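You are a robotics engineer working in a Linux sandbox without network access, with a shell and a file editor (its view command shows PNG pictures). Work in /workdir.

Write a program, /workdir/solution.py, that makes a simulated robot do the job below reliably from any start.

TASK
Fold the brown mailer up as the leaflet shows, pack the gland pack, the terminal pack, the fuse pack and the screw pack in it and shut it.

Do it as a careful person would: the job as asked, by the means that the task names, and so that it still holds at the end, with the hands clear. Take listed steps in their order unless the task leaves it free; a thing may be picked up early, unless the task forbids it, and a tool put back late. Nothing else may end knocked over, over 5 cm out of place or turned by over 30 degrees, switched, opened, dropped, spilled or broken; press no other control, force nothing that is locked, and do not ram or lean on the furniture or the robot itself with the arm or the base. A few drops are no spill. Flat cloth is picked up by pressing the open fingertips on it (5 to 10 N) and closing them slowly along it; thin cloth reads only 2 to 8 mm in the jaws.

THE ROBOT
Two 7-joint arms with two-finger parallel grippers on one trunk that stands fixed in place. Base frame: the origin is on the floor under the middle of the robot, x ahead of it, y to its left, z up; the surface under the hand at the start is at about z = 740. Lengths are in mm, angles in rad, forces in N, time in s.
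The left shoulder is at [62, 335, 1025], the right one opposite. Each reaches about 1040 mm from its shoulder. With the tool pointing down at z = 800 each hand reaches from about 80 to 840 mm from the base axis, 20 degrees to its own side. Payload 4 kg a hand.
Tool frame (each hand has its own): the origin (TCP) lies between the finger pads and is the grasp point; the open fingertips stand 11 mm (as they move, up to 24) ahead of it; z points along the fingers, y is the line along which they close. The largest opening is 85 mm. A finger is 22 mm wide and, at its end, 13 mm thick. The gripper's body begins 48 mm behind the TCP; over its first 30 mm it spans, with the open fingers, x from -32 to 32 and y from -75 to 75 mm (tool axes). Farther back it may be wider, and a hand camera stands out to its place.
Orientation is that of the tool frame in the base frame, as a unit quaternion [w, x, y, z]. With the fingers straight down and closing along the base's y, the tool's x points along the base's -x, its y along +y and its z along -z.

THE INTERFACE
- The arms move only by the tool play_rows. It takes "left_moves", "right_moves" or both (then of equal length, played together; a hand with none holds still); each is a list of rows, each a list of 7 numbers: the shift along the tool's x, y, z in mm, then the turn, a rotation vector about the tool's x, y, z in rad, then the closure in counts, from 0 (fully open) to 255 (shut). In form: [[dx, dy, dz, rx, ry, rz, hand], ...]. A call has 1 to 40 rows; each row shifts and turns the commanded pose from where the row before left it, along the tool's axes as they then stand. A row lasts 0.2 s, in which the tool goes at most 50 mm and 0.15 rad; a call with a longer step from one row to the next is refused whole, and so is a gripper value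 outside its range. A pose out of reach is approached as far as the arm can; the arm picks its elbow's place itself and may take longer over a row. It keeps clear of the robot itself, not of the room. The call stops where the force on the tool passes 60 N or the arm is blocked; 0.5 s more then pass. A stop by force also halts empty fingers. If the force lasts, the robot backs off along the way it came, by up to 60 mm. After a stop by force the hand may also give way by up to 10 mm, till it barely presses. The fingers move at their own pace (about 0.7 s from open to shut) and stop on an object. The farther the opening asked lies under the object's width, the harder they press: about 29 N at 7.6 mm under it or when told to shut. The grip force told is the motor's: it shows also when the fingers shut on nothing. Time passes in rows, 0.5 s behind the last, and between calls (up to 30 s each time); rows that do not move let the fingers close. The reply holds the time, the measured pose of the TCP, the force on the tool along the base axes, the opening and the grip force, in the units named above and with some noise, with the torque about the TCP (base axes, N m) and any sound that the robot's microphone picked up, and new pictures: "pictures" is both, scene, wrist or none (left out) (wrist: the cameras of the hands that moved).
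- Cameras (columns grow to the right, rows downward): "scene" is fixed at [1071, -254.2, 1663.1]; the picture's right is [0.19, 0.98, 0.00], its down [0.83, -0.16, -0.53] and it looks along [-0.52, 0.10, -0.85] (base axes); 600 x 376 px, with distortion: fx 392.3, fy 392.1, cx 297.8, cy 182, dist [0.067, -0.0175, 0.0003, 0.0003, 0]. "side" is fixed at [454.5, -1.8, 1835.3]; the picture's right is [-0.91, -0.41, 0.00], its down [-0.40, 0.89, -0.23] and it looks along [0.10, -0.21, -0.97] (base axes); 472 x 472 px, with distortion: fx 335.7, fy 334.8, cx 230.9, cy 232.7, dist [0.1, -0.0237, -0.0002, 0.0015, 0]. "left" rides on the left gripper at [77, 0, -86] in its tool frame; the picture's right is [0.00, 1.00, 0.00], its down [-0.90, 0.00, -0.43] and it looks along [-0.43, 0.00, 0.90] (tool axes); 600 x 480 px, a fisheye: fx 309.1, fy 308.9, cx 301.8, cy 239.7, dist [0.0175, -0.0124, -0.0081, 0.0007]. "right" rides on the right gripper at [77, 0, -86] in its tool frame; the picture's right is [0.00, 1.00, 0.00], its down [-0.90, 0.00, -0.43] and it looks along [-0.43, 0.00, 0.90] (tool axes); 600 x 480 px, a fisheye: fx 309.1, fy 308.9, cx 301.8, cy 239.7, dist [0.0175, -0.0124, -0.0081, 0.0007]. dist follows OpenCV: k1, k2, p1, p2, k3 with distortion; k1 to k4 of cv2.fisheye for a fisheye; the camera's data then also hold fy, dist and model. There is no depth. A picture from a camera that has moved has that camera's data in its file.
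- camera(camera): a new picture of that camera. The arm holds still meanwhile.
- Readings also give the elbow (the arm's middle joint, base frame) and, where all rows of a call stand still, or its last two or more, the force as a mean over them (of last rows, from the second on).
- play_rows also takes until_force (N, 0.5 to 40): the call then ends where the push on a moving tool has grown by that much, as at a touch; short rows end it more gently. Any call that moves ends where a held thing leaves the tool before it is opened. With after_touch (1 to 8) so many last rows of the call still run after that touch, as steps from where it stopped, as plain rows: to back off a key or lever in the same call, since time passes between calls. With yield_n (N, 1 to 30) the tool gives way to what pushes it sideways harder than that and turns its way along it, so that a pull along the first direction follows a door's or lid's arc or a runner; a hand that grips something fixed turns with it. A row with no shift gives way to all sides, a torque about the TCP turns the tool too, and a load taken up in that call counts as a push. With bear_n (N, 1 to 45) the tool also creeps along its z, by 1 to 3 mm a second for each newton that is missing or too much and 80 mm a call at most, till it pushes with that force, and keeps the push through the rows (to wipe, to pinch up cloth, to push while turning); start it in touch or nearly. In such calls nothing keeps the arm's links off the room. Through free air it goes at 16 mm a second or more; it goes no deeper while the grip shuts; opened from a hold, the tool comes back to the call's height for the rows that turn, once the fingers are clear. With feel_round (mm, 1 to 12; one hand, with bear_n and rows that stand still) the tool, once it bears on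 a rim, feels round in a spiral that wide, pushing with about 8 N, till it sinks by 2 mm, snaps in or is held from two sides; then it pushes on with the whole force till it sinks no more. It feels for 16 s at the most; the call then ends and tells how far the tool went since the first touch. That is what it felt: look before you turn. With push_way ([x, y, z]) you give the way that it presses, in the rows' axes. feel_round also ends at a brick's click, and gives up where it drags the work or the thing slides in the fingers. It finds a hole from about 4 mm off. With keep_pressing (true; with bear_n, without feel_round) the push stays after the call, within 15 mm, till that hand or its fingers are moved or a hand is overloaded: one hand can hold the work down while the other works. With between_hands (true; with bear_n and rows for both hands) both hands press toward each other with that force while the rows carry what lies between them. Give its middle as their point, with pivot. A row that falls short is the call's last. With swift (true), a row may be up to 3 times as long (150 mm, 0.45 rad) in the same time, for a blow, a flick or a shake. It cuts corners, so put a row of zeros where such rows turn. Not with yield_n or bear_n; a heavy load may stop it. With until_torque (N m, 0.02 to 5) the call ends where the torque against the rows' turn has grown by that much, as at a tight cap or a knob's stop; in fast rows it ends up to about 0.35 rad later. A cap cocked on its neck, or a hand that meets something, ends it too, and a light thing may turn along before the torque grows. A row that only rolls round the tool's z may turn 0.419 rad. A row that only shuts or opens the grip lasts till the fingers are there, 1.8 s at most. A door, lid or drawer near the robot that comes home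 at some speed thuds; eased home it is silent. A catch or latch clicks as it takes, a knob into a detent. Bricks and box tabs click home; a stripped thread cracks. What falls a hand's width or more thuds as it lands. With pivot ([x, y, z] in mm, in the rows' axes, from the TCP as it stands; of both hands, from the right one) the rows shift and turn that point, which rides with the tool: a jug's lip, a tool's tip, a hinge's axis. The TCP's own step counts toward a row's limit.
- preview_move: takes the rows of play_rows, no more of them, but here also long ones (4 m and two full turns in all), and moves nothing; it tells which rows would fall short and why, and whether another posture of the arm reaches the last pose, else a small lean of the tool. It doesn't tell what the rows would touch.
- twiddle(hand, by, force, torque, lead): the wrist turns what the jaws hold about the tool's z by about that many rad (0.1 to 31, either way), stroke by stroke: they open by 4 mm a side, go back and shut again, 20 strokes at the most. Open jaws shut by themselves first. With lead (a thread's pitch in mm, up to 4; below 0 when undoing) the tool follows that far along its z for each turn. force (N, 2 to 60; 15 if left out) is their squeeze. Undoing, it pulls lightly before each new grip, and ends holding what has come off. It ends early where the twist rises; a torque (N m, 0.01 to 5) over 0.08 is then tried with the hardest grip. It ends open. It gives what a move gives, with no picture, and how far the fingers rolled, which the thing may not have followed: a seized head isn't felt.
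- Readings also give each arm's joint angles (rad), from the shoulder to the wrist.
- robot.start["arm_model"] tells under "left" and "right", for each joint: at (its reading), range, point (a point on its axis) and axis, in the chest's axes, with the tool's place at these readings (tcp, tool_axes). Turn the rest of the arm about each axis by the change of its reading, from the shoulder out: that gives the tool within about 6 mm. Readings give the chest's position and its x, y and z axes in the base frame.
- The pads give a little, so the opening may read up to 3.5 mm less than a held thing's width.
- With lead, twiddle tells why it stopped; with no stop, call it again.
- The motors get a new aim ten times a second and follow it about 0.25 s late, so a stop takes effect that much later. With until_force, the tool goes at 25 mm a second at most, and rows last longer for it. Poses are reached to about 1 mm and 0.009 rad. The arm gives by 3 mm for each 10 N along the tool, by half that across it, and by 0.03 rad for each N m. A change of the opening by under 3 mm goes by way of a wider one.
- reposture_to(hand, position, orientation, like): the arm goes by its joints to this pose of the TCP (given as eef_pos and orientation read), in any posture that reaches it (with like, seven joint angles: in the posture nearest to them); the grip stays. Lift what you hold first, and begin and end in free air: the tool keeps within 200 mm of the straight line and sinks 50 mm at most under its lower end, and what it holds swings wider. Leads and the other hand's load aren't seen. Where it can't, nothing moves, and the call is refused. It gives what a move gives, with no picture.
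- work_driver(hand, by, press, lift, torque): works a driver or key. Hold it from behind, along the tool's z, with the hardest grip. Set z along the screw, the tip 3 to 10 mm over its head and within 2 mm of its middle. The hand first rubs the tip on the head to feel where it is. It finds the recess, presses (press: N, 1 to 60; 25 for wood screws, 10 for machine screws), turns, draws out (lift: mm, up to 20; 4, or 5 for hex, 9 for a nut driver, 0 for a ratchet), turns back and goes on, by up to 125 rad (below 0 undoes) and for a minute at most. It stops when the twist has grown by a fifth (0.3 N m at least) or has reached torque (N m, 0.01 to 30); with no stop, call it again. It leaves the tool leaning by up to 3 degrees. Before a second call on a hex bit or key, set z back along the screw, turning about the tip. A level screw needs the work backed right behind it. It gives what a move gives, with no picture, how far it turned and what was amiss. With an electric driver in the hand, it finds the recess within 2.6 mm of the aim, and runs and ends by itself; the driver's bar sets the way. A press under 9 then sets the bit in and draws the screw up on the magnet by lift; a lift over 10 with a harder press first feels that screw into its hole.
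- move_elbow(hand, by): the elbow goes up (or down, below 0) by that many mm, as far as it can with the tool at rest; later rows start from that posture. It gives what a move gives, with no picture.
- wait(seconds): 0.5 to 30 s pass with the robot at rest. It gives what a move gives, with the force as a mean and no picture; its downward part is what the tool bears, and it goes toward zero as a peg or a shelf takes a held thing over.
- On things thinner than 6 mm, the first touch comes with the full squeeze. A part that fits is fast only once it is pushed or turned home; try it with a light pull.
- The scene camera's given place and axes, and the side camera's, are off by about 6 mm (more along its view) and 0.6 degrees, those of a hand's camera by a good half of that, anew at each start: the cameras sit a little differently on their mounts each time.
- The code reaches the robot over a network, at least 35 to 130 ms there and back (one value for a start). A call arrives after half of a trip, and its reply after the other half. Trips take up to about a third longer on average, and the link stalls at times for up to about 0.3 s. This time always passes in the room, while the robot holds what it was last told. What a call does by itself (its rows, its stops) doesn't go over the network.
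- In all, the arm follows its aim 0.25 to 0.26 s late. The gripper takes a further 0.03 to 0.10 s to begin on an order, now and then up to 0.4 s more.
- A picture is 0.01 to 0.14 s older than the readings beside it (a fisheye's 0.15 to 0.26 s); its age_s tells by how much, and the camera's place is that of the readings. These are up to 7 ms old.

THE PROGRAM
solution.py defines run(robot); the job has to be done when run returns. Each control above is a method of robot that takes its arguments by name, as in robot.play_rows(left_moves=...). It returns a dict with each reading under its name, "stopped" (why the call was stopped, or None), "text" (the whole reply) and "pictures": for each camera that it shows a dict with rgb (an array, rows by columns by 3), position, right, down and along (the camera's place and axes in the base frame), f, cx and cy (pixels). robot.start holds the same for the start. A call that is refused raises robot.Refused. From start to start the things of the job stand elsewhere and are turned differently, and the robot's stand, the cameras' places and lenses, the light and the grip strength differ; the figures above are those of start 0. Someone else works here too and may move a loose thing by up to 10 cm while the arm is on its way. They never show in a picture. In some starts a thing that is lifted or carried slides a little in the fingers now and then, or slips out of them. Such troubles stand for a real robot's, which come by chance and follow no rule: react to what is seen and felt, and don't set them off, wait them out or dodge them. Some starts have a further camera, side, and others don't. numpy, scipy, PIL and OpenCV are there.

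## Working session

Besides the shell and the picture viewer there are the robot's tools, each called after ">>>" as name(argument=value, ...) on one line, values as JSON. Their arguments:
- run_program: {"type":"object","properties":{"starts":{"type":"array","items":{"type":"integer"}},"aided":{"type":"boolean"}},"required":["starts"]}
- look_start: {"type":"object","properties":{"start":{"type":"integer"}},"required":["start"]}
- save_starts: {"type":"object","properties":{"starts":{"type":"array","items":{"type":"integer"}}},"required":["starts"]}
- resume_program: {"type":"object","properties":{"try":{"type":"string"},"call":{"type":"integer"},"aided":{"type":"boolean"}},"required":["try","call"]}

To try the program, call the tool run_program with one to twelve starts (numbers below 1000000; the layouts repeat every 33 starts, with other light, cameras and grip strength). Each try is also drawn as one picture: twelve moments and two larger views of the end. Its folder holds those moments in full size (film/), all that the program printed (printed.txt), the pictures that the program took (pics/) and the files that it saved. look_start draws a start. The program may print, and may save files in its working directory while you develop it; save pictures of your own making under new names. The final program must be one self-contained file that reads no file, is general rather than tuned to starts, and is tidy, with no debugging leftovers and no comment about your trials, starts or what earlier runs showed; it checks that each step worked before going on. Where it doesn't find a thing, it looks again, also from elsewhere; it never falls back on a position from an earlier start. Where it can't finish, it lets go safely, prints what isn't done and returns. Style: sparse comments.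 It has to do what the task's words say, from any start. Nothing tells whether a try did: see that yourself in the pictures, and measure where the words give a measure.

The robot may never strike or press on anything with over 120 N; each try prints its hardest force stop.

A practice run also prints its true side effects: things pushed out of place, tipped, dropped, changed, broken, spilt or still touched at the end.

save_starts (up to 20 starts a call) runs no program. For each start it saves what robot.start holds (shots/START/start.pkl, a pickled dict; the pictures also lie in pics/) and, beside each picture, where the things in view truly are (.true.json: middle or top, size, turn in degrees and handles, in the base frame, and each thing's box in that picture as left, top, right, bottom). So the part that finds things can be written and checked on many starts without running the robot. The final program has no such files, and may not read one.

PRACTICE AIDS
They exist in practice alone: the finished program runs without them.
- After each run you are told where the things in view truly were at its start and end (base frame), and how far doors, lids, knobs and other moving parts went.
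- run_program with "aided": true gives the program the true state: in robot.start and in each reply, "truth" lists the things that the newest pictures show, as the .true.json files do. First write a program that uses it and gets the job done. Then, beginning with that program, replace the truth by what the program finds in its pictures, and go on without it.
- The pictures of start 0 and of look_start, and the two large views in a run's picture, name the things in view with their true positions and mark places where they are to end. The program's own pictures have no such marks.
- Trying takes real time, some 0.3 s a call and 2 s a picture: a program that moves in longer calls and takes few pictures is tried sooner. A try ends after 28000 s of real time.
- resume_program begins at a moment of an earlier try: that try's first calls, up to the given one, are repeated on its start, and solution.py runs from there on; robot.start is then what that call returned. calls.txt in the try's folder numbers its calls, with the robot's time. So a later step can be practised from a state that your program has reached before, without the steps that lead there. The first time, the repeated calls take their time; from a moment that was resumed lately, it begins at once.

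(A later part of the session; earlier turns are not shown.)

```bash
cd /workdir && cat src/a_core.py src/e_job.py e1.py mk.py src/z_dev.py
```

```text
import re
from contextlib import suppress

import cv2
import numpy as np
from scipy.spatial import cKDTree
from scipy.spatial.distance import cdist
from scipy.spatial.transform import Rotation

HANDS, SIDES = ("left", "right"), (1, -1)
TABLE = 740.0
OPEN, SHUT = 0, 255


class Trouble(Exception):
    """A step went wrong, and may be tried again."""


class Lost(Exception):
    """The mailer is in no state to go on with."""


def cs(deg):
    return np.cos(np.radians(deg)), np.sin(np.radians(deg))


def wrap(deg, period=360):
    return (deg + period / 2) % period - period / 2


def rot(axis, deg):
    return Rotation.from_rotvec(np.array(axis, float) * np.radians(deg)).as_matrix()


def rz(deg):
    return rot([0, 0, 1], deg)


def tool(az, lean=0, toward=0):
    """Fingers down with the camera at azimuth az, then the body leaned toward an azimuth."""
    c, s = cs(toward)
    return rot([-s, c, 0], lean) @ rz(az) @ np.diag([1.0, -1, -1])


class Arms:
    """Moves the hands through poses in the base frame and keeps track of what they were told."""

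    def __init__(self, robot):
        self.robot, self.last = robot, robot.start
        self.model = robot.start.get("arm_model")
        self.aim = {h: self.pose(h) for h in HANDS}
        self.grip, self.clicks = {h: OPEN for h in HANDS}, 0

    def pose(self, hand):
        w, x, y, z = self.last[hand + "_orientation"]
        return np.array(self.last[hand + "_eef_pos"], float), Rotation.from_quat([x, y, z, w]).as_matrix()

    def force(self, hand):
        return np.array(self.last.get(hand + "_mean force", self.last[hand + "_contact_force"]), float)

    def opening(self, hand):
        return self.last[hand + "_opening"]

    def move(self, paths, step=45, turn=0.145, hold=0, carrying=False, **options):
        """paths: for each hand a list of (position, rotation[, grip]); the hands keep in step."""
        now = {h: (*self.aim[h], self.grip[h]) for h in paths}
        plan = []
        for i in range(max(map(len, paths.values()))):
            legs, count = {}, 1
            for h, path in paths.items():
                p, R, *grip = path[min(i, len(path) - 1)]
                shift, spin = p - now[h][0], Rotation.from_matrix(now[h][1].T @ R).as_rotvec()
                legs[h] = shift, spin, int(grip[0]) if grip else now[h][2]
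                count = max(count, np.linalg.norm(shift) / step, np.linalg.norm(spin) / turn)
            count = int(np.ceil(count))
            for _ in range(count):
                now = {h: (now[h][0] + shift / count, now[h][1] @ Rotation.from_rotvec(spin / count).as_matrix(), grip)
                       for h, (shift, spin, grip) in legs.items()}
                plan.append(now)
        plan += [now] * hold
        while plan:
            part, plan = plan[:40], plan[40:]
            self.last = self.robot.play_rows(**{h + "_moves": self.rows(h, part) for h in paths}, **options)
            self.clicks += self.last["text"].count("click")
            stopped, meant = self.last["stopped"], dict(self.aim)
            done = min(len(part), int(re.search(r"row (\d+)|$", stopped).group(1) or 1)) if stopped else len(part)
            for h, (p, R, grip) in part[done - 1].items():
                self.aim[h], self.grip[h] = (p, R), grip
            if stopped:
                self.aim = {h: self.pose(h) for h in HANDS}
                if carrying or "left the tool" not in stopped:
                    raise Trouble(stopped)
                rest = part[done - 1:] + plan
                return self.move({h: [row[h] for row in rest] if h in paths else [meant[h]] for h in HANDS}, 49, 0.149, **options)
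            for h in paths:
                (p, R), (want_p, want_R), load = self.pose(h), self.aim[h], np.linalg.norm(self.force(h))
                miss, twist = np.linalg.norm(p - want_p), np.degrees(Rotation.from_matrix(R.T @ want_R).magnitude())
                if miss > 15 + 0.9 * load or twist > 4 + 0.3 * load:
                    self.aim.update({h: self.pose(h) for h in paths})
                    raise Trouble(f"the {h} hand fell short by {miss:.0f} mm and {twist:.0f} degrees")
                if load < 1.5 and not plan:
                    self.aim[h] = p, R

    def rows(self, hand, plan):
        rows, (p, R) = [], self.aim[hand]
        for next_p, next_R, grip in (row[hand] for row in plan):
            rows.append([*map(float, R.T @ (next_p - p)), *map(float, Rotation.from_matrix(R.T @ next_R).as_rotvec()), grip])
            p, R = next_p, next_R
        return rows

    def go(self, hand, *path, **options):
        self.move({hand: list(path)}, **options)

    def wait(self, seconds):
        self.last = self.robot.wait(seconds=seconds)

    def raise_elbows(self):
        for h in HANDS:
            self.last = self.robot.move_elbow(hand=h, by=200)

    def give(self, hand, force, R):
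        """How far the hand yields to a force on it."""
        m = self.model[hand]
        frame, origin, points, axes = np.eye(3), np.zeros(3), [], []
        turns = np.array(self.last[hand + "_joint angles"]) - m["at"]
        for point, axis, q in zip(np.array(m["point"]), np.array(m["axis"]), turns):
            points.append(frame @ point + origin)
            axes.append(frame @ axis)
            step = Rotation.from_rotvec(axis * q).as_matrix()
            origin, frame = origin + frame @ (point - step @ point), frame @ step
        J = np.cross(axes, frame @ m["tcp"] + origin - points)
        soft = np.array([0.67] * 4 + [2.85] * 3) * 1e-6
        return J.T @ (soft * (J @ force)) + 0.14 * force + 0.24 * R[:, 2] * (R[:, 2] @ force)


HOME = np.array([503.0, 0, 90])
NOOK = np.array([171.3, 75.6, 0])
OUTLINE = spread((0, 0, 0), {}, {name: rim[0][::3] for name, rim in RIMS.items()})[:, :2]


def outline(place):
    return OUTLINE @ rz(place[2])[:2, :2].T + place[:2]


class Job:
    def __init__(self, robot):
        self.arms, self.eyes = Arms(robot), Eyes(robot)
        self.folder = Folder(self.arms)
        self.place, self.folds = self.eyes.find_blank(self.eyes.first), {}
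        self.packs, self.packed = {}, []

    @property
    def place(self):
        return np.r_[self.folder.centre[:2], self.folder.yaw]

    @place.setter
    def place(self, place):
        self.folder.centre, self.folder.yaw = np.r_[place[:2], TABLE], place[2]

    def attempt(self, step, *args, tries=3):
        for left in range(tries)[::-1]:
            try:
                return step(*args)
            except Trouble as trouble:
                self.folder.show("AGAIN " + str(trouble))
                if not left:
                    raise
                self.let_go()

    def let_go(self):
        arms = self.arms
        arms.move({h: [arms.pose(h) + (counts(min(85, arms.opening(h) + 8)),)] for h in HANDS}, hold=3)
        for h in HANDS:
            p, R = arms.pose(h)
            if p[2] < 940:
                with suppress(Trouble):
                    p = p - 70 * R[:, 2]
                    arms.go(h, (p, R), (np.r_[min(p[0], 600), p[1], 1000], R), step=30)

    def rest(self, *sides):
        self.arms.move({HAND[s]: [(np.array([450.0, s * 340, 960]), tool(0), OPEN)] for s in sides})

    def unwind(self):
        """Rolls the wrists from their stops to the middle of their range."""
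        arms, paths = self.arms, {}
        for s, h in HAND.items():
            p, R = np.array([480.0, s * 200, 1010]), arms.pose(h)[1]
            paths[h] = [(p, R), (p, R @ rz(-90 * s * np.sign(arms.last[h + "_joint angles"][6]))), (p, tool(0))]
        arms.move(paths, turn=0.149)
        arms.raise_elbows()

    def survey(self):
        """Looks the table over with the hands rolled both ways, which also shows how the cameras sit."""
        arms, eyes, (x, y, _), views = self.arms, self.eyes, self.place, []
        spot = {s: np.array([np.clip(x, 470, 560), np.clip(y, -80, 80) + s * 190, 980]) for s in SIDES}
        for az in (-85, 85):
            arms.move({HAND[s]: [(spot[s], tool(0), OPEN)] for s in SIDES}, turn=0.149)
            arms.move({HAND[s]: [(spot[s], tool(s * az))] for s in SIDES}, turn=0.149, hold=2)
            views += eyes.look(*HANDS)
        views += eyes.look(*eyes.fixed)
        self.place = eyes.find_blank(views)
        self.room = Room(views, self.place)
        self.place = eyes.fit(views, self.place, {}, {}, calibrate=not self.caught())[0]; self.report("survey")
        self.room = Room(views, self.place); log("ROOM", self.room.edge, self.room.ends, self.room.stand, self.room.overlap(outline(self.place)).max().round())
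        self.spot_packs(views)

    def caught(self):
        return self.room.overlap(outline(self.place)).max() > -8

    def spot_packs(self, views):
        allowed = self.room.open(15)
        for pack in PACKS:
            near, score = self.eyes.spot_pack(views, pack, allowed)
            if score > 0.6 and pack not in self.packed:
                self.packs[pack] = near
                allowed = allowed & (cdist(SPOTS, [near])[:, 0] > 40)
        log("SPOT", *self.packs.values())

    def others(self, pack):
        return np.array([at for name, at in self.packs.items() if name != pack] + [(0, 0)])

    def side_of(self, pack):
        """Each hand takes the two packs that lie nearer to it, as long as it reaches them."""
        ys = {name: self.packs.get(name, (0, 0))[1] for name in PACKS}
        left = ys[pack] > 0 if abs(ys[pack]) > 150 else pack in sorted(ys, key=ys.get)[2:]
        return 1 if left else -1

    def look_round(self):
        self.rest(*SIDES)
        self.arms.move({HAND[s]: [(np.array([480.0, s * 330, 1060]), tool(0))] for s in SIDES}, hold=2)
        self.spot_packs(self.eyes.look(*HANDS, *self.eyes.fixed))

    def sight(self, hand, pack):
        """Hovers over a pack till it is seen to lie right below."""
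        for _ in range(5):
            if pack in self.packs:
                aim = self.packs[pack]
                self.arms.go(hand, reaching(hand, (*aim, TABLE + 120), 0, OPEN_TIP) + (OPEN,), hold=2)
                view, = self.eyes.look(hand)
                allowed = self.room.open(0) & (cdist(SPOTS, [aim])[:, 0] < 150) & (cdist(SPOTS, self.others(pack)).min(1) > 36)
                near, score = self.eyes.spot_pack([view], pack, allowed)
                place, misfit = self.eyes.fit_pack(view, pack, near); self.report_pack(pack, place, score, misfit)
                if score > 0.15 and misfit < 0.35:
                    self.packs[pack] = place[:2]
                    if np.linalg.norm(place[:2] - aim) < 30:
                        return place
                    continue
            self.look_round()
        raise Trouble(f"the {pack} wasn't found")

    def legs(self):
        """The way to slide the flat sheet home: for each leg, the nooks to hold it by and the places it passes."""
        (x, y, yaw), room, legs = self.place, self.room, []
        off = wrap(yaw - HOME[2])
        for goal in (0,) if abs(off) < 98 else (90 * np.sign(off), 0):
            nook = NOOK * (1, 1 if wrap((off + goal) / 2, 180) < 0 else -1, 1)
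            path = []
            for yaw in HOME[2] + np.linspace(off, goal, int(abs(goal - off) / 7) + 2):
                nearest = room.edge + max(100, 24 + abs((rz(yaw) @ nook)[0]))
                farthest = room.stand - 25 - outline(np.r_[0, 0, yaw])[:, 0].max()
                path.append(np.r_[min(max(HOME[0], nearest), farthest), HOME[1], yaw])
            start = np.r_[x, y, path[0][2]]
            legs.append((nook, [start, np.r_[min(x, path[0][0]), start[1:]], *path]))
            (x, y, _), off = path[-1], goal
        return legs

    def in_the_way(self, points, margin=0):
        """Which of the points the sheet would sweep over, or the hands as they fold it."""
        places = [place for _, path in self.legs() for a, b in zip(path, path[1:]) for place in np.linspace(a, b, 4)]
        swept = cKDTree(np.vstack([outline(place) for place in places])).query(points, distance_upper_bound=90)[0] < 55 + margin
        x, y = abs(points - HOME[:2]).T - margin
        return swept | (points[:, 0] < HOME[0] + 180 + margin) & (y < 340) | (x < 85) & (y < 460)

    def park(self, pack):
        side = self.side_of(pack)
        hand = HAND[side]
        self.rest(-side)
        (x, y, yaw), others = self.sight(hand, pack), self.others(pack)

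        def elbow_room(grip):
            reach = rz(grip.azimuth(yaw))[:2, 1] * (grip.width / 2 + 20)
            return min(65, cdist([(x, y) + reach, (x, y) - reach], others).min())

        spots = SPOTS[self.room.open(60) & (cdist(SPOTS, others).min(1) > 115) & (cdist(SPOTS, [SHOULDER[hand][:2]])[:, 0] < 675)]
        spots = spots[~self.in_the_way(spots, 22)]
        if not len(spots):
            raise Trouble(f"there is no room to set the {pack} aside")
        spot = spots[cdist(spots, [(600, side * 450), (x, y)]).dot((1, 0.4)).argmin()]
        grip = max((Grip(hand, pack, across) for across in (True, False)), key=elbow_room)
        grip.pick(self.arms, x, y, yaw, 35)
        grip.put(self.arms, *spot)
        self.packs[pack] = spot

    def misplaced(self, pack):
        if pack not in self.packs:
            return True
        at = self.packs[pack][None]
        return self.in_the_way(at)[0] or cdist(at, self.others(pack)).min() < 92

    def slide(self):
        """Slides the sheet along the next leg, with a fingertip in each of two opposite nooks of its outline."""
        arms, (nook, path) = self.arms, self.legs()[0]
        facing = wrap((path[0][2] + path[-1][2]) / 2, 180)

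        def poses(place, height, gap=0, squeeze=0):
            Q, found = rz(place[2]), {}
            for corner in (nook, -nook):
                hand = HAND[1 if (Q @ corner)[1] > 0 else -1]
                point = np.r_[place[:2], TABLE + height] + Q @ (corner + gap * np.sign(corner))
                p, R = reaching(hand, point, wrap(place[2] - facing, 180) + facing, TIP)
                found[hand] = p + arms.give(hand, -squeeze * Q @ corner / np.linalg.norm(corner), R), R, SHUT
            return found

        def through(*stops, **options):
            arms.move({h: [poses(*stop)[h] for stop in stops] for h in HANDS}, **options)

        through((path[0], 80, 12))
        arms.raise_elbows()
        through((path[0], 30, 12), hold=2)
        self.glance(*HANDS)
        shift = np.r_[self.place[:2] - path[0][:2], wrap(self.place[2] - path[0][2])]
        if np.any(abs(shift) > (35, 35, 12)):
            return through((path[0], 120, 12))
        path[0] = path[0] + shift
        through((path[0], 8, 12), (path[0], -3.5, 12), step=9); self.folder.show("down")
        through((path[0], -3.5, 0, 4), step=5, hold=1); self.folder.show("squeeze")
        if max(arms.pose(h)[0][2] + TIP * arms.pose(h)[1][2, 2] - poses(path[0], 0)[h][0][2] - TIP * arms.aim[h][1][2, 2] for h in HANDS) < 1.6:
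            through(*[(place, -3.5, 0, 4) for place in path], step=22, hold=2); self.folder.show("carried")
            self.place = path[0] = path[-1]
        through((path[0], -1), (path[0], -1, 4), (path[0], 120, 6), step=20)

    def glance(self, *cameras):
        views = self.eyes.look(*self.eyes.fixed, *cameras)
        self.place = self.eyes.fit(views, self.eyes.find_blank(views), {}, {})[0]; self.report("glance")

    def push_off_leaflet(self):
        """Holds the sheet down and pushes the leaflet's stand off the part that is caught in it."""
        arms = self.arms

        def peak():
            points = outline(self.place)
            return np.r_[points[:, 0].max(), points[points[:, 0] > points[:, 0].max() - 25, 1].mean(), TABLE]

        side = -1 if (peak()[1] - self.place[1]) / 5 - peak()[1] / 20 > 0 else 1
        holder, pusher, R = HAND[-side], HAND[side], tool(0, 24, -side * 85)

        def held(height, force=(0, 0, 0)):
            return hold + (0, 0, height) - R @ (0, side * 6.3, TIP) + arms.give(holder, np.array(force), R), R, SHUT

        def pushing(by, height=26):
            lean = tool(np.degrees(way[1]) / 2, 50, np.degrees(way[1]) + 180 - side * 22)
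            return peak() + by * way + (0, 0, height) - lean[:, 2] * TIP, lean, SHUT

        hold = self.folder.centre
        arms.move({holder: [held(100)], pusher: [(np.array([600.0, hold[1] + side * 250, 960]), tool(side * 60), OPEN)]}, hold=1)
        self.glance(*HANDS)
        hold = np.array([(u, v, 0) for u in (-50, 0, 50) for v in (-75, -30)]) @ rz(self.place[2]).T + self.folder.centre
        hold = hold[cdist(hold, [peak() - (450, 0, 0)]).argmin()]
        arms.go(holder, held(15))
        arms.go(holder, held(4, (0, 0, -42)), step=10, hold=1)
        self.glance(pusher); self.folder.show("held")
        way = (peak() - hold) / np.linalg.norm(peak() - hold)
        arms.go(pusher, pushing(-80, 150), pushing(-105))
        by, force, stalls = -105, 0, 0
        while way @ (arms.pose(pusher)[0] - pushing(45)[0]) < 0 and stalls < 4:
            by, stalls = (by + np.interp(force, (0, 38), (14, 3)), stalls) if force < 38 else (by, stalls + 1)
            arms.move({holder: [held(4, -0.55 * force * way - (0, 0, 42))], pusher: [pushing(by)]}, step=5, hold=1 + 10 * (force >= 38))
            force = -way @ arms.force(pusher)
            log("push %.0f at %.0f" % (by, way @ (arms.pose(pusher)[0] - pushing(0)[0])), I(arms.force(pusher)), I(arms.force(holder)), truth(arms.last) and (truth(arms.last)["centre"], truth(arms.last)["yaw"]))
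        arms.move({holder: [held(4, (0, 0, -30))], pusher: [pushing(-90, 35), pushing(-80, 150)]}, step=25)
        self.rest(side)
        arms.go(holder, held(8), held(120))

    def bring_home(self):
        for _ in range(14):
            self.survey()
            off = np.r_[self.place[:2] - HOME[:2], wrap(self.place[2] - HOME[2])]
            if self.caught():
                self.attempt(self.push_off_leaflet, tries=2)
            elif any(map(self.misplaced, PACKS)):
                for pack in filter(self.misplaced, PACKS):
                    self.attempt(self.park, pack)
            elif np.any(abs(off - (2, 0, 0)) > (6, 12, 2.5)):
                self.attempt(self.slide, tries=1)
            else:
                return
        raise Trouble("the sheet couldn't be brought before the robot")

    def look(self, hinges=(), sides=SIDES):
        """Finds the mailer anew, and the folds of those hinges that may be far from where they should be."""
        f, eyes = self.folder, self.eyes
        doubt = {name: 3 for name in ("front", "back", "lid") if name in self.folds} | dict.fromkeys(hinges, 8)
        for post in ((215, -60, 230), (270, -90, 290)):
            self.arms.move({HAND[s]: [f.pose(s, post, az=OUT, lean=20) + (OPEN,)] for s in sides}, hold=2)
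            views = eyes.look(*[HAND[s] for s in sides], *eyes.fixed)
            self.place, self.folds, agreeing = eyes.fit(views, *eyes.match(views, self.place, self.folds, hinges), doubt, reaches=(8, 5, 4, 3)); self.report("look")
            if agreeing > 260:
                return views
        raise Lost("the mailer doesn't lie as it should")

    def fold(self, what, act, goals, slack, sides=SIDES):
        """Does a step till the hinges are seen to stand at their goals."""
        for _ in range(3):
            self.seen, self.folds = self.folds, self.folds | goals
            try:
                act()
                self.look(slack, sides)
            except Trouble as trouble:
                self.folder.show("AGAIN " + str(trouble))
                self.let_go()
                self.look(slack)
                continue
            if all(abs(self.folds[name] - goals[name]) < slack[name] for name in slack):
                return
            self.folder.show("AGAIN " + what)
        raise Trouble(f"the {what} didn't fold")

    def raise_front(self):
        self.look()
        self.fold("front wall", lambda: self.folder.front_wall(160), {"front": 87, ("front ear", 1): -12, ("front ear", -1): -12}, {"front": 9})

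    def raise_back(self):
        self.fold("back wall", lambda: self.folder.back_wall(162), {"back": 92, "lid": 5}, {"back": 11})

    def fold_ears(self, s):
        def act():
            f.hold_front(-s)
            f.ears(s, 160)
            f.free_front(-s)

        f, ears = self.folder, [("front ear", s), ("back ear", s)]
        self.fold("ears", act, dict.fromkeys(ears, 90) | {"back": 82}, dict.fromkeys(ears, 30) | {"back": 30})

    def roll_side(self, s):
        def act():
            clicks = self.arms.clicks
            f.hold_front(-s)
            if max(self.seen.get(wall, 0) for wall in walls) > 20:
                f.flatten_side(s)
            f.prop_back(s)
            f.side_wall(s)
            f.lock_side(s)
            f.seat_side(s, clicks)
            f.free_front(-s)

        f, walls = self.folder, [("outer", s), ("top", s), ("inner", s)]
        self.fold("side wall", act, dict.fromkeys(walls, 90) | {"back": 86}, dict(zip(walls, (10, 35, 35))))

    def slots(self):
        order = sorted(PACKS, key=lambda pack: -self.packs[pack][1])
        pairs = {s: sorted(order[::s][:2], key=lambda pack: -s * PACKS[pack][0]) for s in SIDES}
        return [(pairs[s][i], s, min(76 - PACKS[pairs[s][i]][0] / 2, 45), row * (3.5 + PACKS[pairs[s][i]][1] / 2)) for i, row in enumerate((1, -1)) for s in SIDES]

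    def make_room(self, pack, side):
        """Keeps the mailer in the middle, unless the hand needs that room to pick up a pack."""
        y = side * np.clip(side * self.packs[pack][1] - 250, -160, 0)
        if abs(y - self.place[1]) > 25:
            self.rest(side)
            self.folder.drag(-side, y)
            self.look()

    def stow(self, pack, side, u, v):
        hand = HAND[side]
        self.make_room(pack, side)
        self.rest(-side)
        grip = Grip(hand, pack, off=max(v - 14, 0))
        grip.pick(self.arms, *self.sight(hand, pack), 80)
        grip.stow(self.folder, side, u, v)

    def holds(self, pack):
        """Whether the pack shows in the mailer; if not, it is looked for."""
        views, (length, width, height) = self.look()[:2], PACKS[pack]
        floor = plane(np.arange(-84, 85, 4), np.arange(-52, 53, 4), height + 3) @ rz(self.place[2]).T + (*self.place[:2], 0)
        log("HOLDS", pack, I([view.sample(view.coloured(pack), floor).sum() * 16 / length / width for view in views]))
        if max(view.sample(view.coloured(pack), floor).sum() for view in views) * 16 > 0.5 * length * width:
            return True
        self.look_round()
        return np.all(abs((self.packs[pack] - self.place[:2]) @ rz(self.place[2])[:2, :2]) < (90, 55))

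    def fill(self):
        self.look_round()
        for pack, *slot in self.slots():
            for _ in range(5):
                try:
                    self.stow(pack, *slot)
                except Trouble as trouble:
                    self.folder.show("AGAIN " + str(trouble))
                    self.let_go()
                if self.holds(pack):
                    self.packed.append(pack)
                    del self.packs[pack]
                    break
            else:
                raise Trouble(f"the {pack} didn't get in")

    def fold_wings(self):
        def act():
            f.both(lambda s: [f.pose(s, (190, 0, 230), az=OUT, lean=12)])
            self.arms.raise_elbows()
            f.wings()
            f.lower_lid(1)

        f, wings = self.folder, [("wing", s) for s in SIDES]
        self.fold("wings", act, dict.fromkeys(wings, 88) | {"back": 91, "lid": 65}, dict.fromkeys(wings, 25) | {"lid": 20}, [1])

    def shut(self):
        def act():
            f.tuck(1)
            f.tuck_in(1)
            f.press_lid(1)

        f = self.folder
        self.fold("lid", act, {"back": 86, "lid": 93, "tuck": 86}, {"lid": 6, "tuck": 20})
STAGES=[('unwind',Job.unwind),('home',Job.bring_home),('front',Job.raise_front),('back',Job.raise_back),('ears1',lambda j:j.fold_ears(1)),('ears2',lambda j:j.fold_ears(-1)),
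('side1',lambda j:j.roll_side(-1)),('side2',lambda j:j.roll_side(1)),('fill',Job.fill),('wings',Job.fold_wings),('shut',Job.shut)]
import sys,glob
a=sys.argv[1:]; stop=None
if a and a[-1].startswith('stop='): stop=a.pop()[5:]
res=None
if a:
    d='runs/'+a[0] if '_' in a[0] else glob.glob('runs/%03d_*'%int(a[0]))[0]; stage=a[1]; want=a[2] if len(a)>2 else stage
    mf=glob.glob(d+'/**/marks.txt',recursive=True)[0]
    l=[x for x in open(mf) if x.startswith('@ '+want+' ')][-1].split()
    res=(stage,l[3])
    calls=[x.split() for x in open(d+'/calls.txt')]
    print('try',d[5:],'call',[c[0] for c in calls if abs(float(c[1])-float(l[2]))<0.06])
src=''.join(open(f).read() for f in sorted(glob.glob('src/*.py')))+open('e1.py').read()+f'\nRESUME={res!r}\nSTOP={stop!r}\n'
compile(src,'solution.py','exec'); open('solution.py','w').write(src)


import time, pickle, base64
np.set_printoptions(suppress=True, precision=1, linewidth=220)
SHORT = {'front wall': 'F', 'back wall': 'B', 'lid': 'L', 'tuck flap': 'T'}
def short(n):
    n = n[13:]
    return SHORT.get(n) or n[0] + ''.join(w[0].upper() for w in n.split()[1:])
def angles(r): return {short(t['name']): t['now'] for t in r.get('truth', []) if 'now' in t}
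def truth(r, name='brown mailer'):
    for t in r.get('truth', []):
        if t['name'] == name: return t
I=lambda a: '('+' '.join('%.1f'%x for x in a)+')'
def log(*a): print(*a, file=open('log.txt', 'a'))
def show(f, tag):
    r = f.arms.last; m = truth(r)
    ex = [l[:90] for l in r['text'].split('\n') if not l.startswith(('left', 'right', 'chest', 'time_s', 'stopped', 'stops so', 'pictures'))]
    tag.startswith('AGAIN') and print(tag[:110], 't%.0f' % r['time_s']); log(tag, 't%.0f' % r['time_s'], ' '.join('%s=%.0f' % kv for kv in sorted(angles(r).items()) if abs(kv[1]) > 0.9), '|',
          m and '%d,%d,%d y%d t%d' % (*m['centre'], m['yaw'], m['tilt']), *[x for s in SIDES for x in ('|', I(f.where(s)), I(f.felt(s)))], *ex)
def both_(*a): log(*a); print(*a)
Folder.show = show
SEEN = {}
def look(self, *cameras):
    out = []
    for camera in cameras:
        r = self.robot.camera(camera=camera); out.append(View(camera, r['pictures'][camera], self))
        SEEN.update({t['name']: t for t in r.get('truth', [])})
    return out
Eyes.look = look
def nick(n): return {'front':'F','back':'B','lid':'L','tuck':'T'}.get(n) or ('l' if n[1]>0 else 'r')+{'front ear':'FE','back ear':'BE','wing':'W','outer':'OW','top':'WT','inner':'IW'}[n[0]]
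def report(j, tag):
    m = SEEN.get('brown mailer'); d = j.eyes.debug
    log('SEE', tag, 't%.0f' % j.arms.last['time_s'], I(j.place), m and 'err '+I([*(j.place[:2]-m['centre'][:2]), wrap(j.place[2]-m['yaw'])]), 'n%d res%.2f u%s' % (len(d[1]), np.median(abs(d[1])), I(d[2][:3])),
        ' '.join('%s=%.0f' % (nick(k), v) for k, v in j.folds.items() if v != round(v)), '| true', ' '.join('%s=%.0f' % kv for kv in sorted(angles({'truth': SEEN.values()}).items()) if abs(kv[1]) > 0.9))
    SEEN.clear()
def report_pack(j, pack, place, score, misfit):
    m = SEEN.get(pack)
    log('PACK', pack[0], 't%.0f' % j.arms.last['time_s'], I(place), m and 'err '+I([*(place[:2]-m['centre'][:2]), wrap(place[2]-m['yaw'], 180)]), 'score %.2f misfit %.2f' % (score, misfit))
    SEEN.clear()
Job.report, Job.report_pack = report, report_pack
def mark(j, name):
    a, e = j.arms, j.eyes
    st = dict(job={k: v for k, v in vars(j).items() if k not in ('arms', 'eyes', 'folder', 'room')}, room=vars(j.room) if hasattr(j, 'room') else {}, aim=a.aim, grip=a.grip, place=j.place, mounts=e.mounts, table=e.table, fixed=e.fixed, model=a.model)
    print('@', name, a.last['time_s'], base64.b64encode(pickle.dumps(st)).decode(), file=open('marks.txt', 'a'))
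def run(robot):
    names = [n for n, _ in STAGES]; first = 0
    if RESUME:
        first = names.index(RESUME[0]); st = pickle.loads(base64.b64decode(RESUME[1]))
        j = Job.__new__(Job); j.arms = a = Arms(robot); j.seen = {}; j.eyes = e = Eyes.__new__(Eyes); j.folder = Folder(a); e.robot = robot
        j.room = Room.__new__(Room); vars(j.room).update(st.get('room', {})); vars(j).update(st['job']); a.aim, a.grip, a.model, j.place, e.mounts, e.table, e.fixed = (st[k] for k in ('aim', 'grip', 'model', 'place', 'mounts', 'table', 'fixed'))
        for h in HANDS:
            if np.linalg.norm(a.aim[h][0] - a.pose(h)[0]) > 40: a.aim[h], a.grip[h] = a.pose(h), counts(min(85, a.opening(h)))
    else: j = Job(robot)
    try:
        for n, fn in STAGES[first:]:
            mark(j, n); log('--', n)
            if n == STOP: break
            fn(j)
        else: mark(j, 'end')
        print('reached', n)
    except (Trouble, Lost, robot.Refused) as e:
        both_('TROUBLE in', n, e); j.folder.show('at'); log(j.arms.last['left_joint angles'], j.arms.last['right_joint angles'])
```

```bash
cd /workdir && cat src/b_see.py
```

```text
def mailer_panels():
    """name: (parent, a point of the hinge, the way from the hinge into the panel, outline), as cut from the flat sheet."""
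    def mirrored(half):
        return half + [(-u, v) for u, v in half[::-1]]

    panels = {"base": (None, (0, 0), (0, 1), mirrored([(103.2, -64), (103.2, 64)])),
              "front": ("base", (0, -64), (0, -1), mirrored([(3, -116.5), (9, -120.5), (11, -127), (100, -127), (100, -64)])),
              "back": ("base", (0, 64), (0, 1), mirrored([(100, 64), (100, 126.8)])),
              "lid": ("back", (0, 126.8), (0, 1), mirrored([(94, 126.8), (94, 251.5)])),
              "tuck": ("lid", (0, 251.5), (0, 1), mirrored([(88, 251.5), (88, 288), (85.5, 298), (78.5, 305.5), (69, 308.5)]))}
    ear = [(100, 66.5), (159, 66.5), (159.4, 109), (133, 123), (100, 125)]
    for s in SIDES:
        for name, parent, hinge, outline in (
                ("front ear", "front", 100, [(u, -v) for u, v in ear]),
                ("back ear", "back", 100, ear),
                ("wing", "lid", 92, [(92, 130), (108, 134.5), (118.5, 141.5), (128.5, 153), (139.3, 169.3), (146.5, 185), (146.5, 226.8), (92, 245)]),
                ("outer", "base", 103.2, [(103.2, -65), (166.3, -65), (166.3, 65), (103.2, 65)]),
                ("top", ("outer", s), 166.3, [(166.3, -62), (173.2, -62), (173.2, 62), (166.3, 62)]),
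                ("inner", ("top", s), 173.2, [(173.2, -61), (233.7, -58.5), (233.7, -45), (237, -43), (237, -25), (233.7, -23),
                                              (233.7, 23), (237, 25), (237, 43), (233.7, 45), (233.7, 58.5), (173.2, 61)])):
            panels[name, s] = parent, (s * hinge, 0), (s, 0), [(s * u, v) for u, v in outline]
    return panels


def along(outline, spacing):
    """Points along an outline, and its direction at each."""
    points, ways = [], []
    for a, b in zip(np.array(outline, float), np.roll(outline, -1, 0)):
        count = int(np.ceil(np.linalg.norm(b - a) / spacing))
        points += [a + (b - a) * (i + 0.5) / count for i in range(count)]
        ways += [(b - a) / np.linalg.norm(b - a)] * count
    return np.c_[points, np.full(len(points), 1.5)], np.c_[ways, np.zeros(len(ways))]


def within(outline, spacing=9):
    """Points over a panel, clear of its rim."""
    shape = np.float32(outline)
    us, vs = (np.arange(low + 5, high, spacing) for low, high in zip(shape.min(0), shape.max(0)))
    return np.array([(u, v, 1.5) for u in us for v in vs if cv2.pointPolygonTest(shape, (float(u), float(v)), True) > 4.5]).reshape(-1, 3)


PANELS = mailer_panels()
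PACKS = {"terminal pack": (68, 40, 20), "gland pack": (70, 44, 22), "fuse pack": (56, 36, 18), "screw pack": (50, 34, 18)}
CORNERS = np.array([(x, y, z) for x in (-0.5, 0.5) for y in (-0.5, 0.5) for z in (0, 1)])
HINGES = list(PANELS)[1:]
RIMS = {name: along(panel[3], 6) for name, panel in PANELS.items()}
FACES = {name: within(panel[3]) for name, panel in PANELS.items()}


def frames(place, folds):
    """For each panel, the turn and shift from the flat sheet to the base frame; place is (x, y, yaw)."""
    found = {"base": (rz(place[2]), np.array([place[0], place[1], TABLE]))}
    for name in HINGES:
        parent, point, (du, dv), _ = PANELS[name]
        (R, p), turn, point = found[parent], rot([dv, -du, 0], folds.get(name, 0)), np.array([*point, 1.5])
        found[name] = R @ turn, p + R @ (point - turn @ point)
    return found


def spread(place, folds, points, names=PANELS):
    return np.vstack([points[name] @ R.T + p for name, (R, p) in frames(place, folds).items() if name in names])


class View:
    """A picture, with its colours told relative to the table's."""

    def __init__(self, camera, shot, eyes):
        self.camera, self.shot, self.eyes = camera, shot, eyes
        self.axes = np.array([shot["right"], shot["down"], shot["along"]])
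        rgb = cv2.GaussianBlur(shot["rgb"].astype(np.float32), (0, 0), 0.7) + 4
        if camera not in eyes.table:
            seen = self.sample(rgb, plane(np.arange(420, 760, 8), np.arange(-550, 550, 8), 0)).reshape(-1, 3)
            seen = seen[seen.mean(1) > 55]
            warm = seen[:, 0] / seen[:, 2]
            eyes.table[camera] = np.median(seen[(warm > np.percentile(warm, 8)) & (warm < np.percentile(warm, 40))], 0)
        red, green, blue = cv2.split(np.log(rgb / eyes.table[camera]))
        self.tan = np.exp(red) - np.exp(blue)
        self.warm, self.green, self.light = red - blue, green - (red + blue) / 2, (red + green + blue) / 3
        self.card = (self.warm > 0.38) & (self.warm < 0.85) & (abs(self.green - 0.02) < 0.1) & (self.light > -1.3) & (self.light < 0.35)
        self.bare = (abs(self.warm) < 0.09) & (abs(self.green) < 0.05) & (self.light > -0.55) & (self.light < 0.35)
        self.paper = (self.light > 0) & (abs(self.warm - 0.2) < 0.17) & (abs(self.green) < 0.06)
        self.behind = (self.warm < 0.3) & (self.light > -0.7)

    def coloured(self, pack):
        warm, green, light = self.warm, self.green, self.light
        return {"terminal pack": (green > 0.07) & (warm < 0.3) & (light > -1.6),
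                "gland pack": (warm + 2 * green < -0.17) & (warm < 0) & (light > -1.6),
                "fuse pack": ((warm > 0.85) | (warm / 2 - green > 0.34) | (warm > 0.25) & (light > 0.33)) & (warm > 0.25) & (light > -1),
                "screw pack": (abs(warm - 0.14) < 0.11) & (abs(green) < 0.05) & (light > 0.2)}[pack]

    def project(self, points, mount=None):
        mount = self.eyes.mounts[self.camera] if mount is None else mount
        shot, k = self.shot, self.shot["dist"]
        x, y, z = np.moveaxis(((points - shot["position"]) @ self.axes.T - mount[:3]) @ rot(mount[3:], 1), -1, 0)
        if shot["model"] == "fisheye":
            r = np.hypot(x, y) + 1e-9
            angle = np.minimum(np.arctan2(r, z), 1.3)
            scale = angle * np.polyval([*k[::-1], 1], angle ** 2) / r
            a, b = x * scale, y * scale
        else:
            x, y = x / np.maximum(z, 1), y / np.maximum(z, 1)
            r2 = np.minimum(x * x + y * y, 2)
            scale = np.polyval([k[4], k[1], k[0], 1], r2)
            a, b = x * scale + 2 * k[2] * x * y + k[3] * (r2 + 2 * x * x), y * scale + k[2] * (r2 + 2 * y * y) + 2 * k[3] * x * y
        return np.stack([shot["f"] * a + shot["cx"], shot["fy"] * b + shot["cy"]], -1)

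    def sample(self, image, points):
        return pixels(image, self.project(points))

    def cover(self, panels):
        """How much more card than bare table the panels' outlines take in."""
        drawn = np.zeros(self.card.shape, np.uint8)
        for at in np.split(self.project(np.vstack(panels)), np.cumsum([len(panel) for panel in panels])[:-1]):
            cv2.fillPoly(drawn, [np.int32(at * 16)], 1, shift=4)
        return np.count_nonzero(drawn & self.card) - np.count_nonzero(drawn & self.bare)

    def edges(self, place, folds, reach):
        """Where the card ends in the picture, for the points of the model's silhouette.
        Gives each point's panel and place on the sheet, the picture's normal there and the edge's offset along it."""
        drawn, found = np.zeros(self.card.shape, np.uint8), []
        seen = {name: self.project(RIMS[name][0] @ R.T + p) for name, (R, p) in frames(place, folds).items()}
        for at in seen.values():
            cv2.fillPoly(drawn, [np.int32(at * 16)], 1, shift=4)
        steps = np.arange(-reach - 3, reach + 4)
        for name, (R, p) in frames(place, folds).items():
            (points, ways), at = RIMS[name], seen[name]
            way = self.project((points + ways) @ R.T + p) - at
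            size = np.linalg.norm(way, axis=1, keepdims=True)
            normal = way[:, ::-1] * (1, -1) / (size + 1e-9)
            one, other = (pixels(drawn, (at + k * normal)[:, None])[:, 0] for k in (2.5, -2.5))
            normal *= np.sign(other - one)[:, None]
            thick = np.sign(((self.project((points + (0, 0, 1)) @ R.T + p) - at) * normal).sum(1))
            points = points + np.outer(thick, (0, 0, 1.5))
            at = self.project(points @ R.T + p)
            line = at[:, None] + steps[:, None] * normal[:, None]
            tan, card, behind, model = (pixels(image, line) for image in (self.tan, self.card, self.behind, drawn))
            drop = (tan[:, 2:-4] - tan[:, 4:-2]) * (card[:, :-6] > 0.5) * (behind[:, 6:] > 0.5) / (1 + (steps[3:-3] / reach) ** 2)
            best, rows = drop.argmax(1), np.arange(len(at))
            across = np.stack([tan[rows, best + k] for k in range(7)], 1)
            level = np.clip((across[:, 1:-1] - across[:, -1:]) / np.maximum(across[:, :1] - across[:, -1:], 1e-3), 0, 1)
            offset = steps[best + 3] + level.sum(1) - 2.5
            good = (abs(other - one) > 0.9) & (drop[rows, best] > 0.04) & (size[:, 0] > 0.15) & (model[:, reach + 6:].max(1) < 0.5)
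            found.append((name, points[good], normal[good], ((at * normal).sum(1) + offset)[good]))
        return found


def pixels(image, at):
    at = np.float32(np.clip(at, -9, 9999))
    return cv2.remap(np.float32(image), at[..., 0], at[..., 1], cv2.INTER_LINEAR)


def descend(cost, x, sizes):
    least = cost(x)
    for step in np.vstack([np.diag(size) for size in sizes]):
        for other in (x + step, x - step):
            if (new := cost(other)) < least:
                x, least = other, new
                break
    return x


def plane(xs, ys, height):
    return np.stack([*np.meshgrid(xs, ys, indexing="ij"), np.full((len(xs), len(ys)), TABLE + height)], -1)


CELL = 5
XS, YS = np.arange(100, 1100, CELL), np.arange(-900, 900, CELL)
SPOTS = plane(XS, YS, 0)[..., :2].reshape(-1, 2)


class Room:
    """The table's near edge and ends, and where the leaflet's stand begins."""

    def __init__(self, views, blank):
        clear = np.uint8(sum(view.sample(view.bare, plane(XS, YS, 0)) for view in views) > 0.7)
        first = np.argmax(clear[:, abs(YS) < 500].mean(1) > 0.25)
        self.edge, self.ends = XS[first], YS[clear[first:first + 60].mean(0) > 0.4][[0, -1]]
        for name in PANELS:
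            rim = (spread(blank, {}, {name: RIMS[name][0]}, [name])[:, :2] - (XS[0], YS[0])) / CELL
            cv2.fillPoly(clear, [np.int32(rim[:, ::-1])], 1)
        taken = cv2.morphologyEx(1 - clear, cv2.MORPH_OPEN, np.ones((3, 3)))
        taken[:first + 50], taken[:, abs(YS) > 480] = 0, 0
        taken = np.pad(taken, 1)
        taken = (taken & cv2.dilate(cv2.erode(taken, np.ones((19, 19))), np.ones((37, 37))))[1:-1, 1:-1]
        taken[np.argmax(taken.any(1)) + 22:] = 0
        if taken.any():
            cv2.fillConvexPoly(taken, cv2.convexHull(cv2.findNonZero(taken)), 1)
        self.front = np.where(taken.any(0), XS[taken.argmax(0)], XS[-1])
        self.stand = self.front.min()

    def overlap(self, points):
        """How far each point lies beyond the stand's foot."""
        return points[:, 0] - np.interp(points[:, 1], YS, self.front)

    def open(self, margin):
        """Which of the spots lie on the table, that far from its edges and from the stand."""
        x, y = SPOTS.T
        return (x > self.edge + margin) & (y > self.ends[0] + margin) & (y < self.ends[1] - margin) & np.all(
            [self.overlap(SPOTS + (0, aside)) < -margin for aside in (-margin, 0, margin)], 0)


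class Eyes:
    """Finds things in the pictures, and learns how each camera really sits on its mount."""

    def __init__(self, robot):
        self.robot, self.table = robot, {}
        self.mounts = {camera: np.zeros(6) for camera in ("scene", "side", *HANDS)}
        self.first = [View(camera, shot, self) for camera, shot in robot.start["pictures"].items()]
        self.fixed = [view.camera for view in self.first if view.camera not in HANDS]

    def look(self, *cameras):
        return [View(camera, self.robot.camera(camera=camera)["pictures"][camera], self) for camera in cameras]

    def find_blank(self, views):
        """The place of the flat sheet, roughly, from a search over the whole table."""
        cell, half = 6, 55
        xs, ys = np.arange(-100, 1250, cell), np.arange(-900, 900, cell)
        votes = np.clip(sum(view.sample(np.float32(view.card) - view.bare, plane(xs, ys, 3)) for view in views), -2, 2)
        best = -np.inf, None
        for yaw in range(0, 360, 4):
            shape = np.zeros((2 * half + 1,) * 2, np.float32)
            for *_, outline in PANELS.values():
                cv2.fillPoly(shape, [np.int32((outline @ rz(yaw)[:2, :2].T / cell + half)[:, ::-1] * 16)], 1, shift=4)
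            fit = cv2.matchTemplate(votes, 2 * shape - cv2.dilate(shape, np.ones((7, 7))), cv2.TM_CCORR)
            i, j = np.unravel_index(fit.argmax(), fit.shape)
            best = max(best, (fit[i, j], (xs[i + half], ys[j + half], yaw)), key=lambda pair: pair[0])
        return np.array(best[1], float)

    def find_leaflet(self, views, near):
        """The middle of the leaflet's foot, and the way that it is turned."""
        across, up = (part.ravel() for part in np.meshgrid(np.arange(-266.0, 267, 4), np.arange(-42.0, 130, 4)))
        points = np.c_[np.where(up > 0, up * cs(55)[0], up), across, np.maximum(up, 0) * cs(55)[1]].reshape(-1, 134, 3)
        face = ((up > 0) & (abs(across) < 210)).reshape(-1, 134)
        masks = [(view, np.float32(view.paper & ~view.bare), np.float32(view.bare)) for view in views if view.camera in HANDS]

        def cost(place):
            at = points @ rz(place[2]).T + (*place[:2], TABLE)
            return sum((view.sample(paper, at) * (1 - 2 * face) + view.sample(bare, at) * face).sum() for view, paper, bare in masks)

        sizes = np.outer((40, 40, 20, 20, 10, 10, 5, 5, 2.5, 2.5, 1), (0.6, 1.5, 0.2))
        return min((descend(cost, np.array(place, float), sizes) for place in near), key=cost)

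    def spot_pack(self, views, pack, allowed):
        """Where the views agree on a small patch of the pack's colour, and in about how many it shows."""
        radius = CELL * np.hypot(*np.mgrid[-12:13, -12:13])
        middle, ring = (np.float32(part) / part.sum() for part in (radius < 22, (radius > 48) & (radius < 60)))
        points, score = plane(XS, YS, PACKS[pack][2] - 3), 0
        for view in views:
            colour, bare, card = (view.sample(image, points) for image in (view.coloured(pack), view.bare, view.card))
            around = np.maximum(cv2.filter2D(bare + card - 2 * colour, -1, ring), 0)
            score = score + cv2.filter2D(colour, -1, middle) * around ** 2 - 0.5 * cv2.filter2D(bare * (1 - colour), -1, middle)
        score = score.ravel() * allowed
        return SPOTS[score.argmax()], score.max()

    def fit_pack(self, view, pack, near):
        """Fits the pack's outline to one close view. Gives its place and the share of its area that disagrees."""
        middle = np.int32(view.project(np.array([*near, TABLE + 10])))
        window = np.s_[max(middle[1] - 110, 0):middle[1] + 110, max(middle[0] - 110, 0):middle[0] + 110]
        seen = np.float32(view.coloured(pack) | ~(view.bare | view.card))[window]

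        def outline(place):
            corners = view.project(CORNERS * PACKS[pack] @ rz(place[2]).T + (*place[:2], TABLE)) - (window[1].start, window[0].start)
            hull = cv2.convexHull(np.int32(corners * 16))
            return cv2.fillConvexPoly(np.zeros(seen.shape, np.uint8), hull, 255, cv2.LINE_AA, 4) / 255

        def misfit(place):
            drawn = outline(place)
            rim = cv2.dilate(drawn, np.ones((9, 9))) - drawn
            return ((drawn * (1 - seen)).sum() + (rim * seen).sum()) / (drawn.sum() + 1)

        sizes = np.outer((6, 6, 3, 3, 1.5, 1.5, 0.7, 0.7, 0.3), (1, 1, 2))
        place = min((descend(misfit, np.r_[near, yaw], sizes) for yaw in range(0, 180, 30)), key=misfit)
        return place, misfit(place)

    def match(self, views, place, folds, hinges):
        """Finds the mailer's place and some of its folds roughly, by the area that it takes up."""
        expected = np.r_[place, [folds.get(name, 0) for name in hinges]]

        def cost(x):
            panels = [RIMS[name][0][::2] @ R.T + p for name, (R, p) in frames(x[:3], {**folds, **dict(zip(hinges, x[3:]))}).items()]
            return 4 * abs(x - expected).sum() - sum(view.cover(panels) for view in views)

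        x = min((np.r_[place, expected[3:] * share] for share in (1, 0.55, 0)), key=cost)
        x = descend(cost, x, np.outer((90, 45, 45, 20, 20, 10, 10, 5, 5, 2.5), [0.5, 0.5, 0.2] + [1] * len(hinges)))
        return x[:3], {**folds, **dict(zip(hinges, x[3:]))}

    def fit(self, views, place, folds, doubt, calibrate=False, reaches=(16, 10, 6, 4, 3)):
        """Fits the mailer to its edges in the views. doubt: for some hinges, how far off their folds may be.
        Gives the place, the folds and the number of edge points that agree."""
        cameras = sorted({view.camera for view in views}) if calibrate else []
        start = np.r_[place, [folds.get(name, 0) for name in doubt], np.zeros(6 * len(cameras))]
        loose = np.r_[30, 30, 10, list(doubt.values()), [k * (1 if camera in HANDS else 2) for camera in cameras for k in (3, 3, 3, 0.3, 0.3, 0.3)]]

        def unpack(x):
            return x[:3], {**folds, **dict(zip(doubt, x[3:]))}, {**self.mounts, **dict(zip(cameras, x[3 + len(doubt):].reshape(-1, 6)))}

        def misses(x):
            place, folds, mounts = unpack(x)
            at = frames(place, folds)
            return np.concatenate([(view.project(np.vstack([points @ at[name][0].T + at[name][1] for name, points, *_ in edges]), mounts[view.camera])
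                                    * np.vstack([edge[2] for edge in edges])).sum(1) - np.concatenate([edge[3] for edge in edges])
                                   for view, edges in zip(views, found)])

        x = start
        for reach in reaches:
            found = [view.edges(*unpack(x)[:2], reach if view.camera in HANDS else max(3, reach // 2)) for view in views]
            miss = misses(x)
            slope = np.array([(misses(x + step) - miss) / 0.01 for step in 0.01 * np.eye(len(x))]).T
            step = np.zeros(len(x))
            for _ in range(6):
                weight = 0.25 / (1 + ((miss + slope @ step) / (reach / 4)) ** 2) ** 2
                normal = slope.T @ (weight[:, None] * slope) + np.diag(loose ** -2.0)
                step = -np.linalg.solve(normal, slope.T @ (weight * miss) + (x - start) / loose ** 2)
            x = x + step
            self.mounts = unpack(x)[2]
        self.debug = found, misses(x), np.sqrt(np.diag(np.linalg.inv(normal)))
        return *unpack(x)[:2], np.count_nonzero(abs(misses(x)) < 1.5)
```

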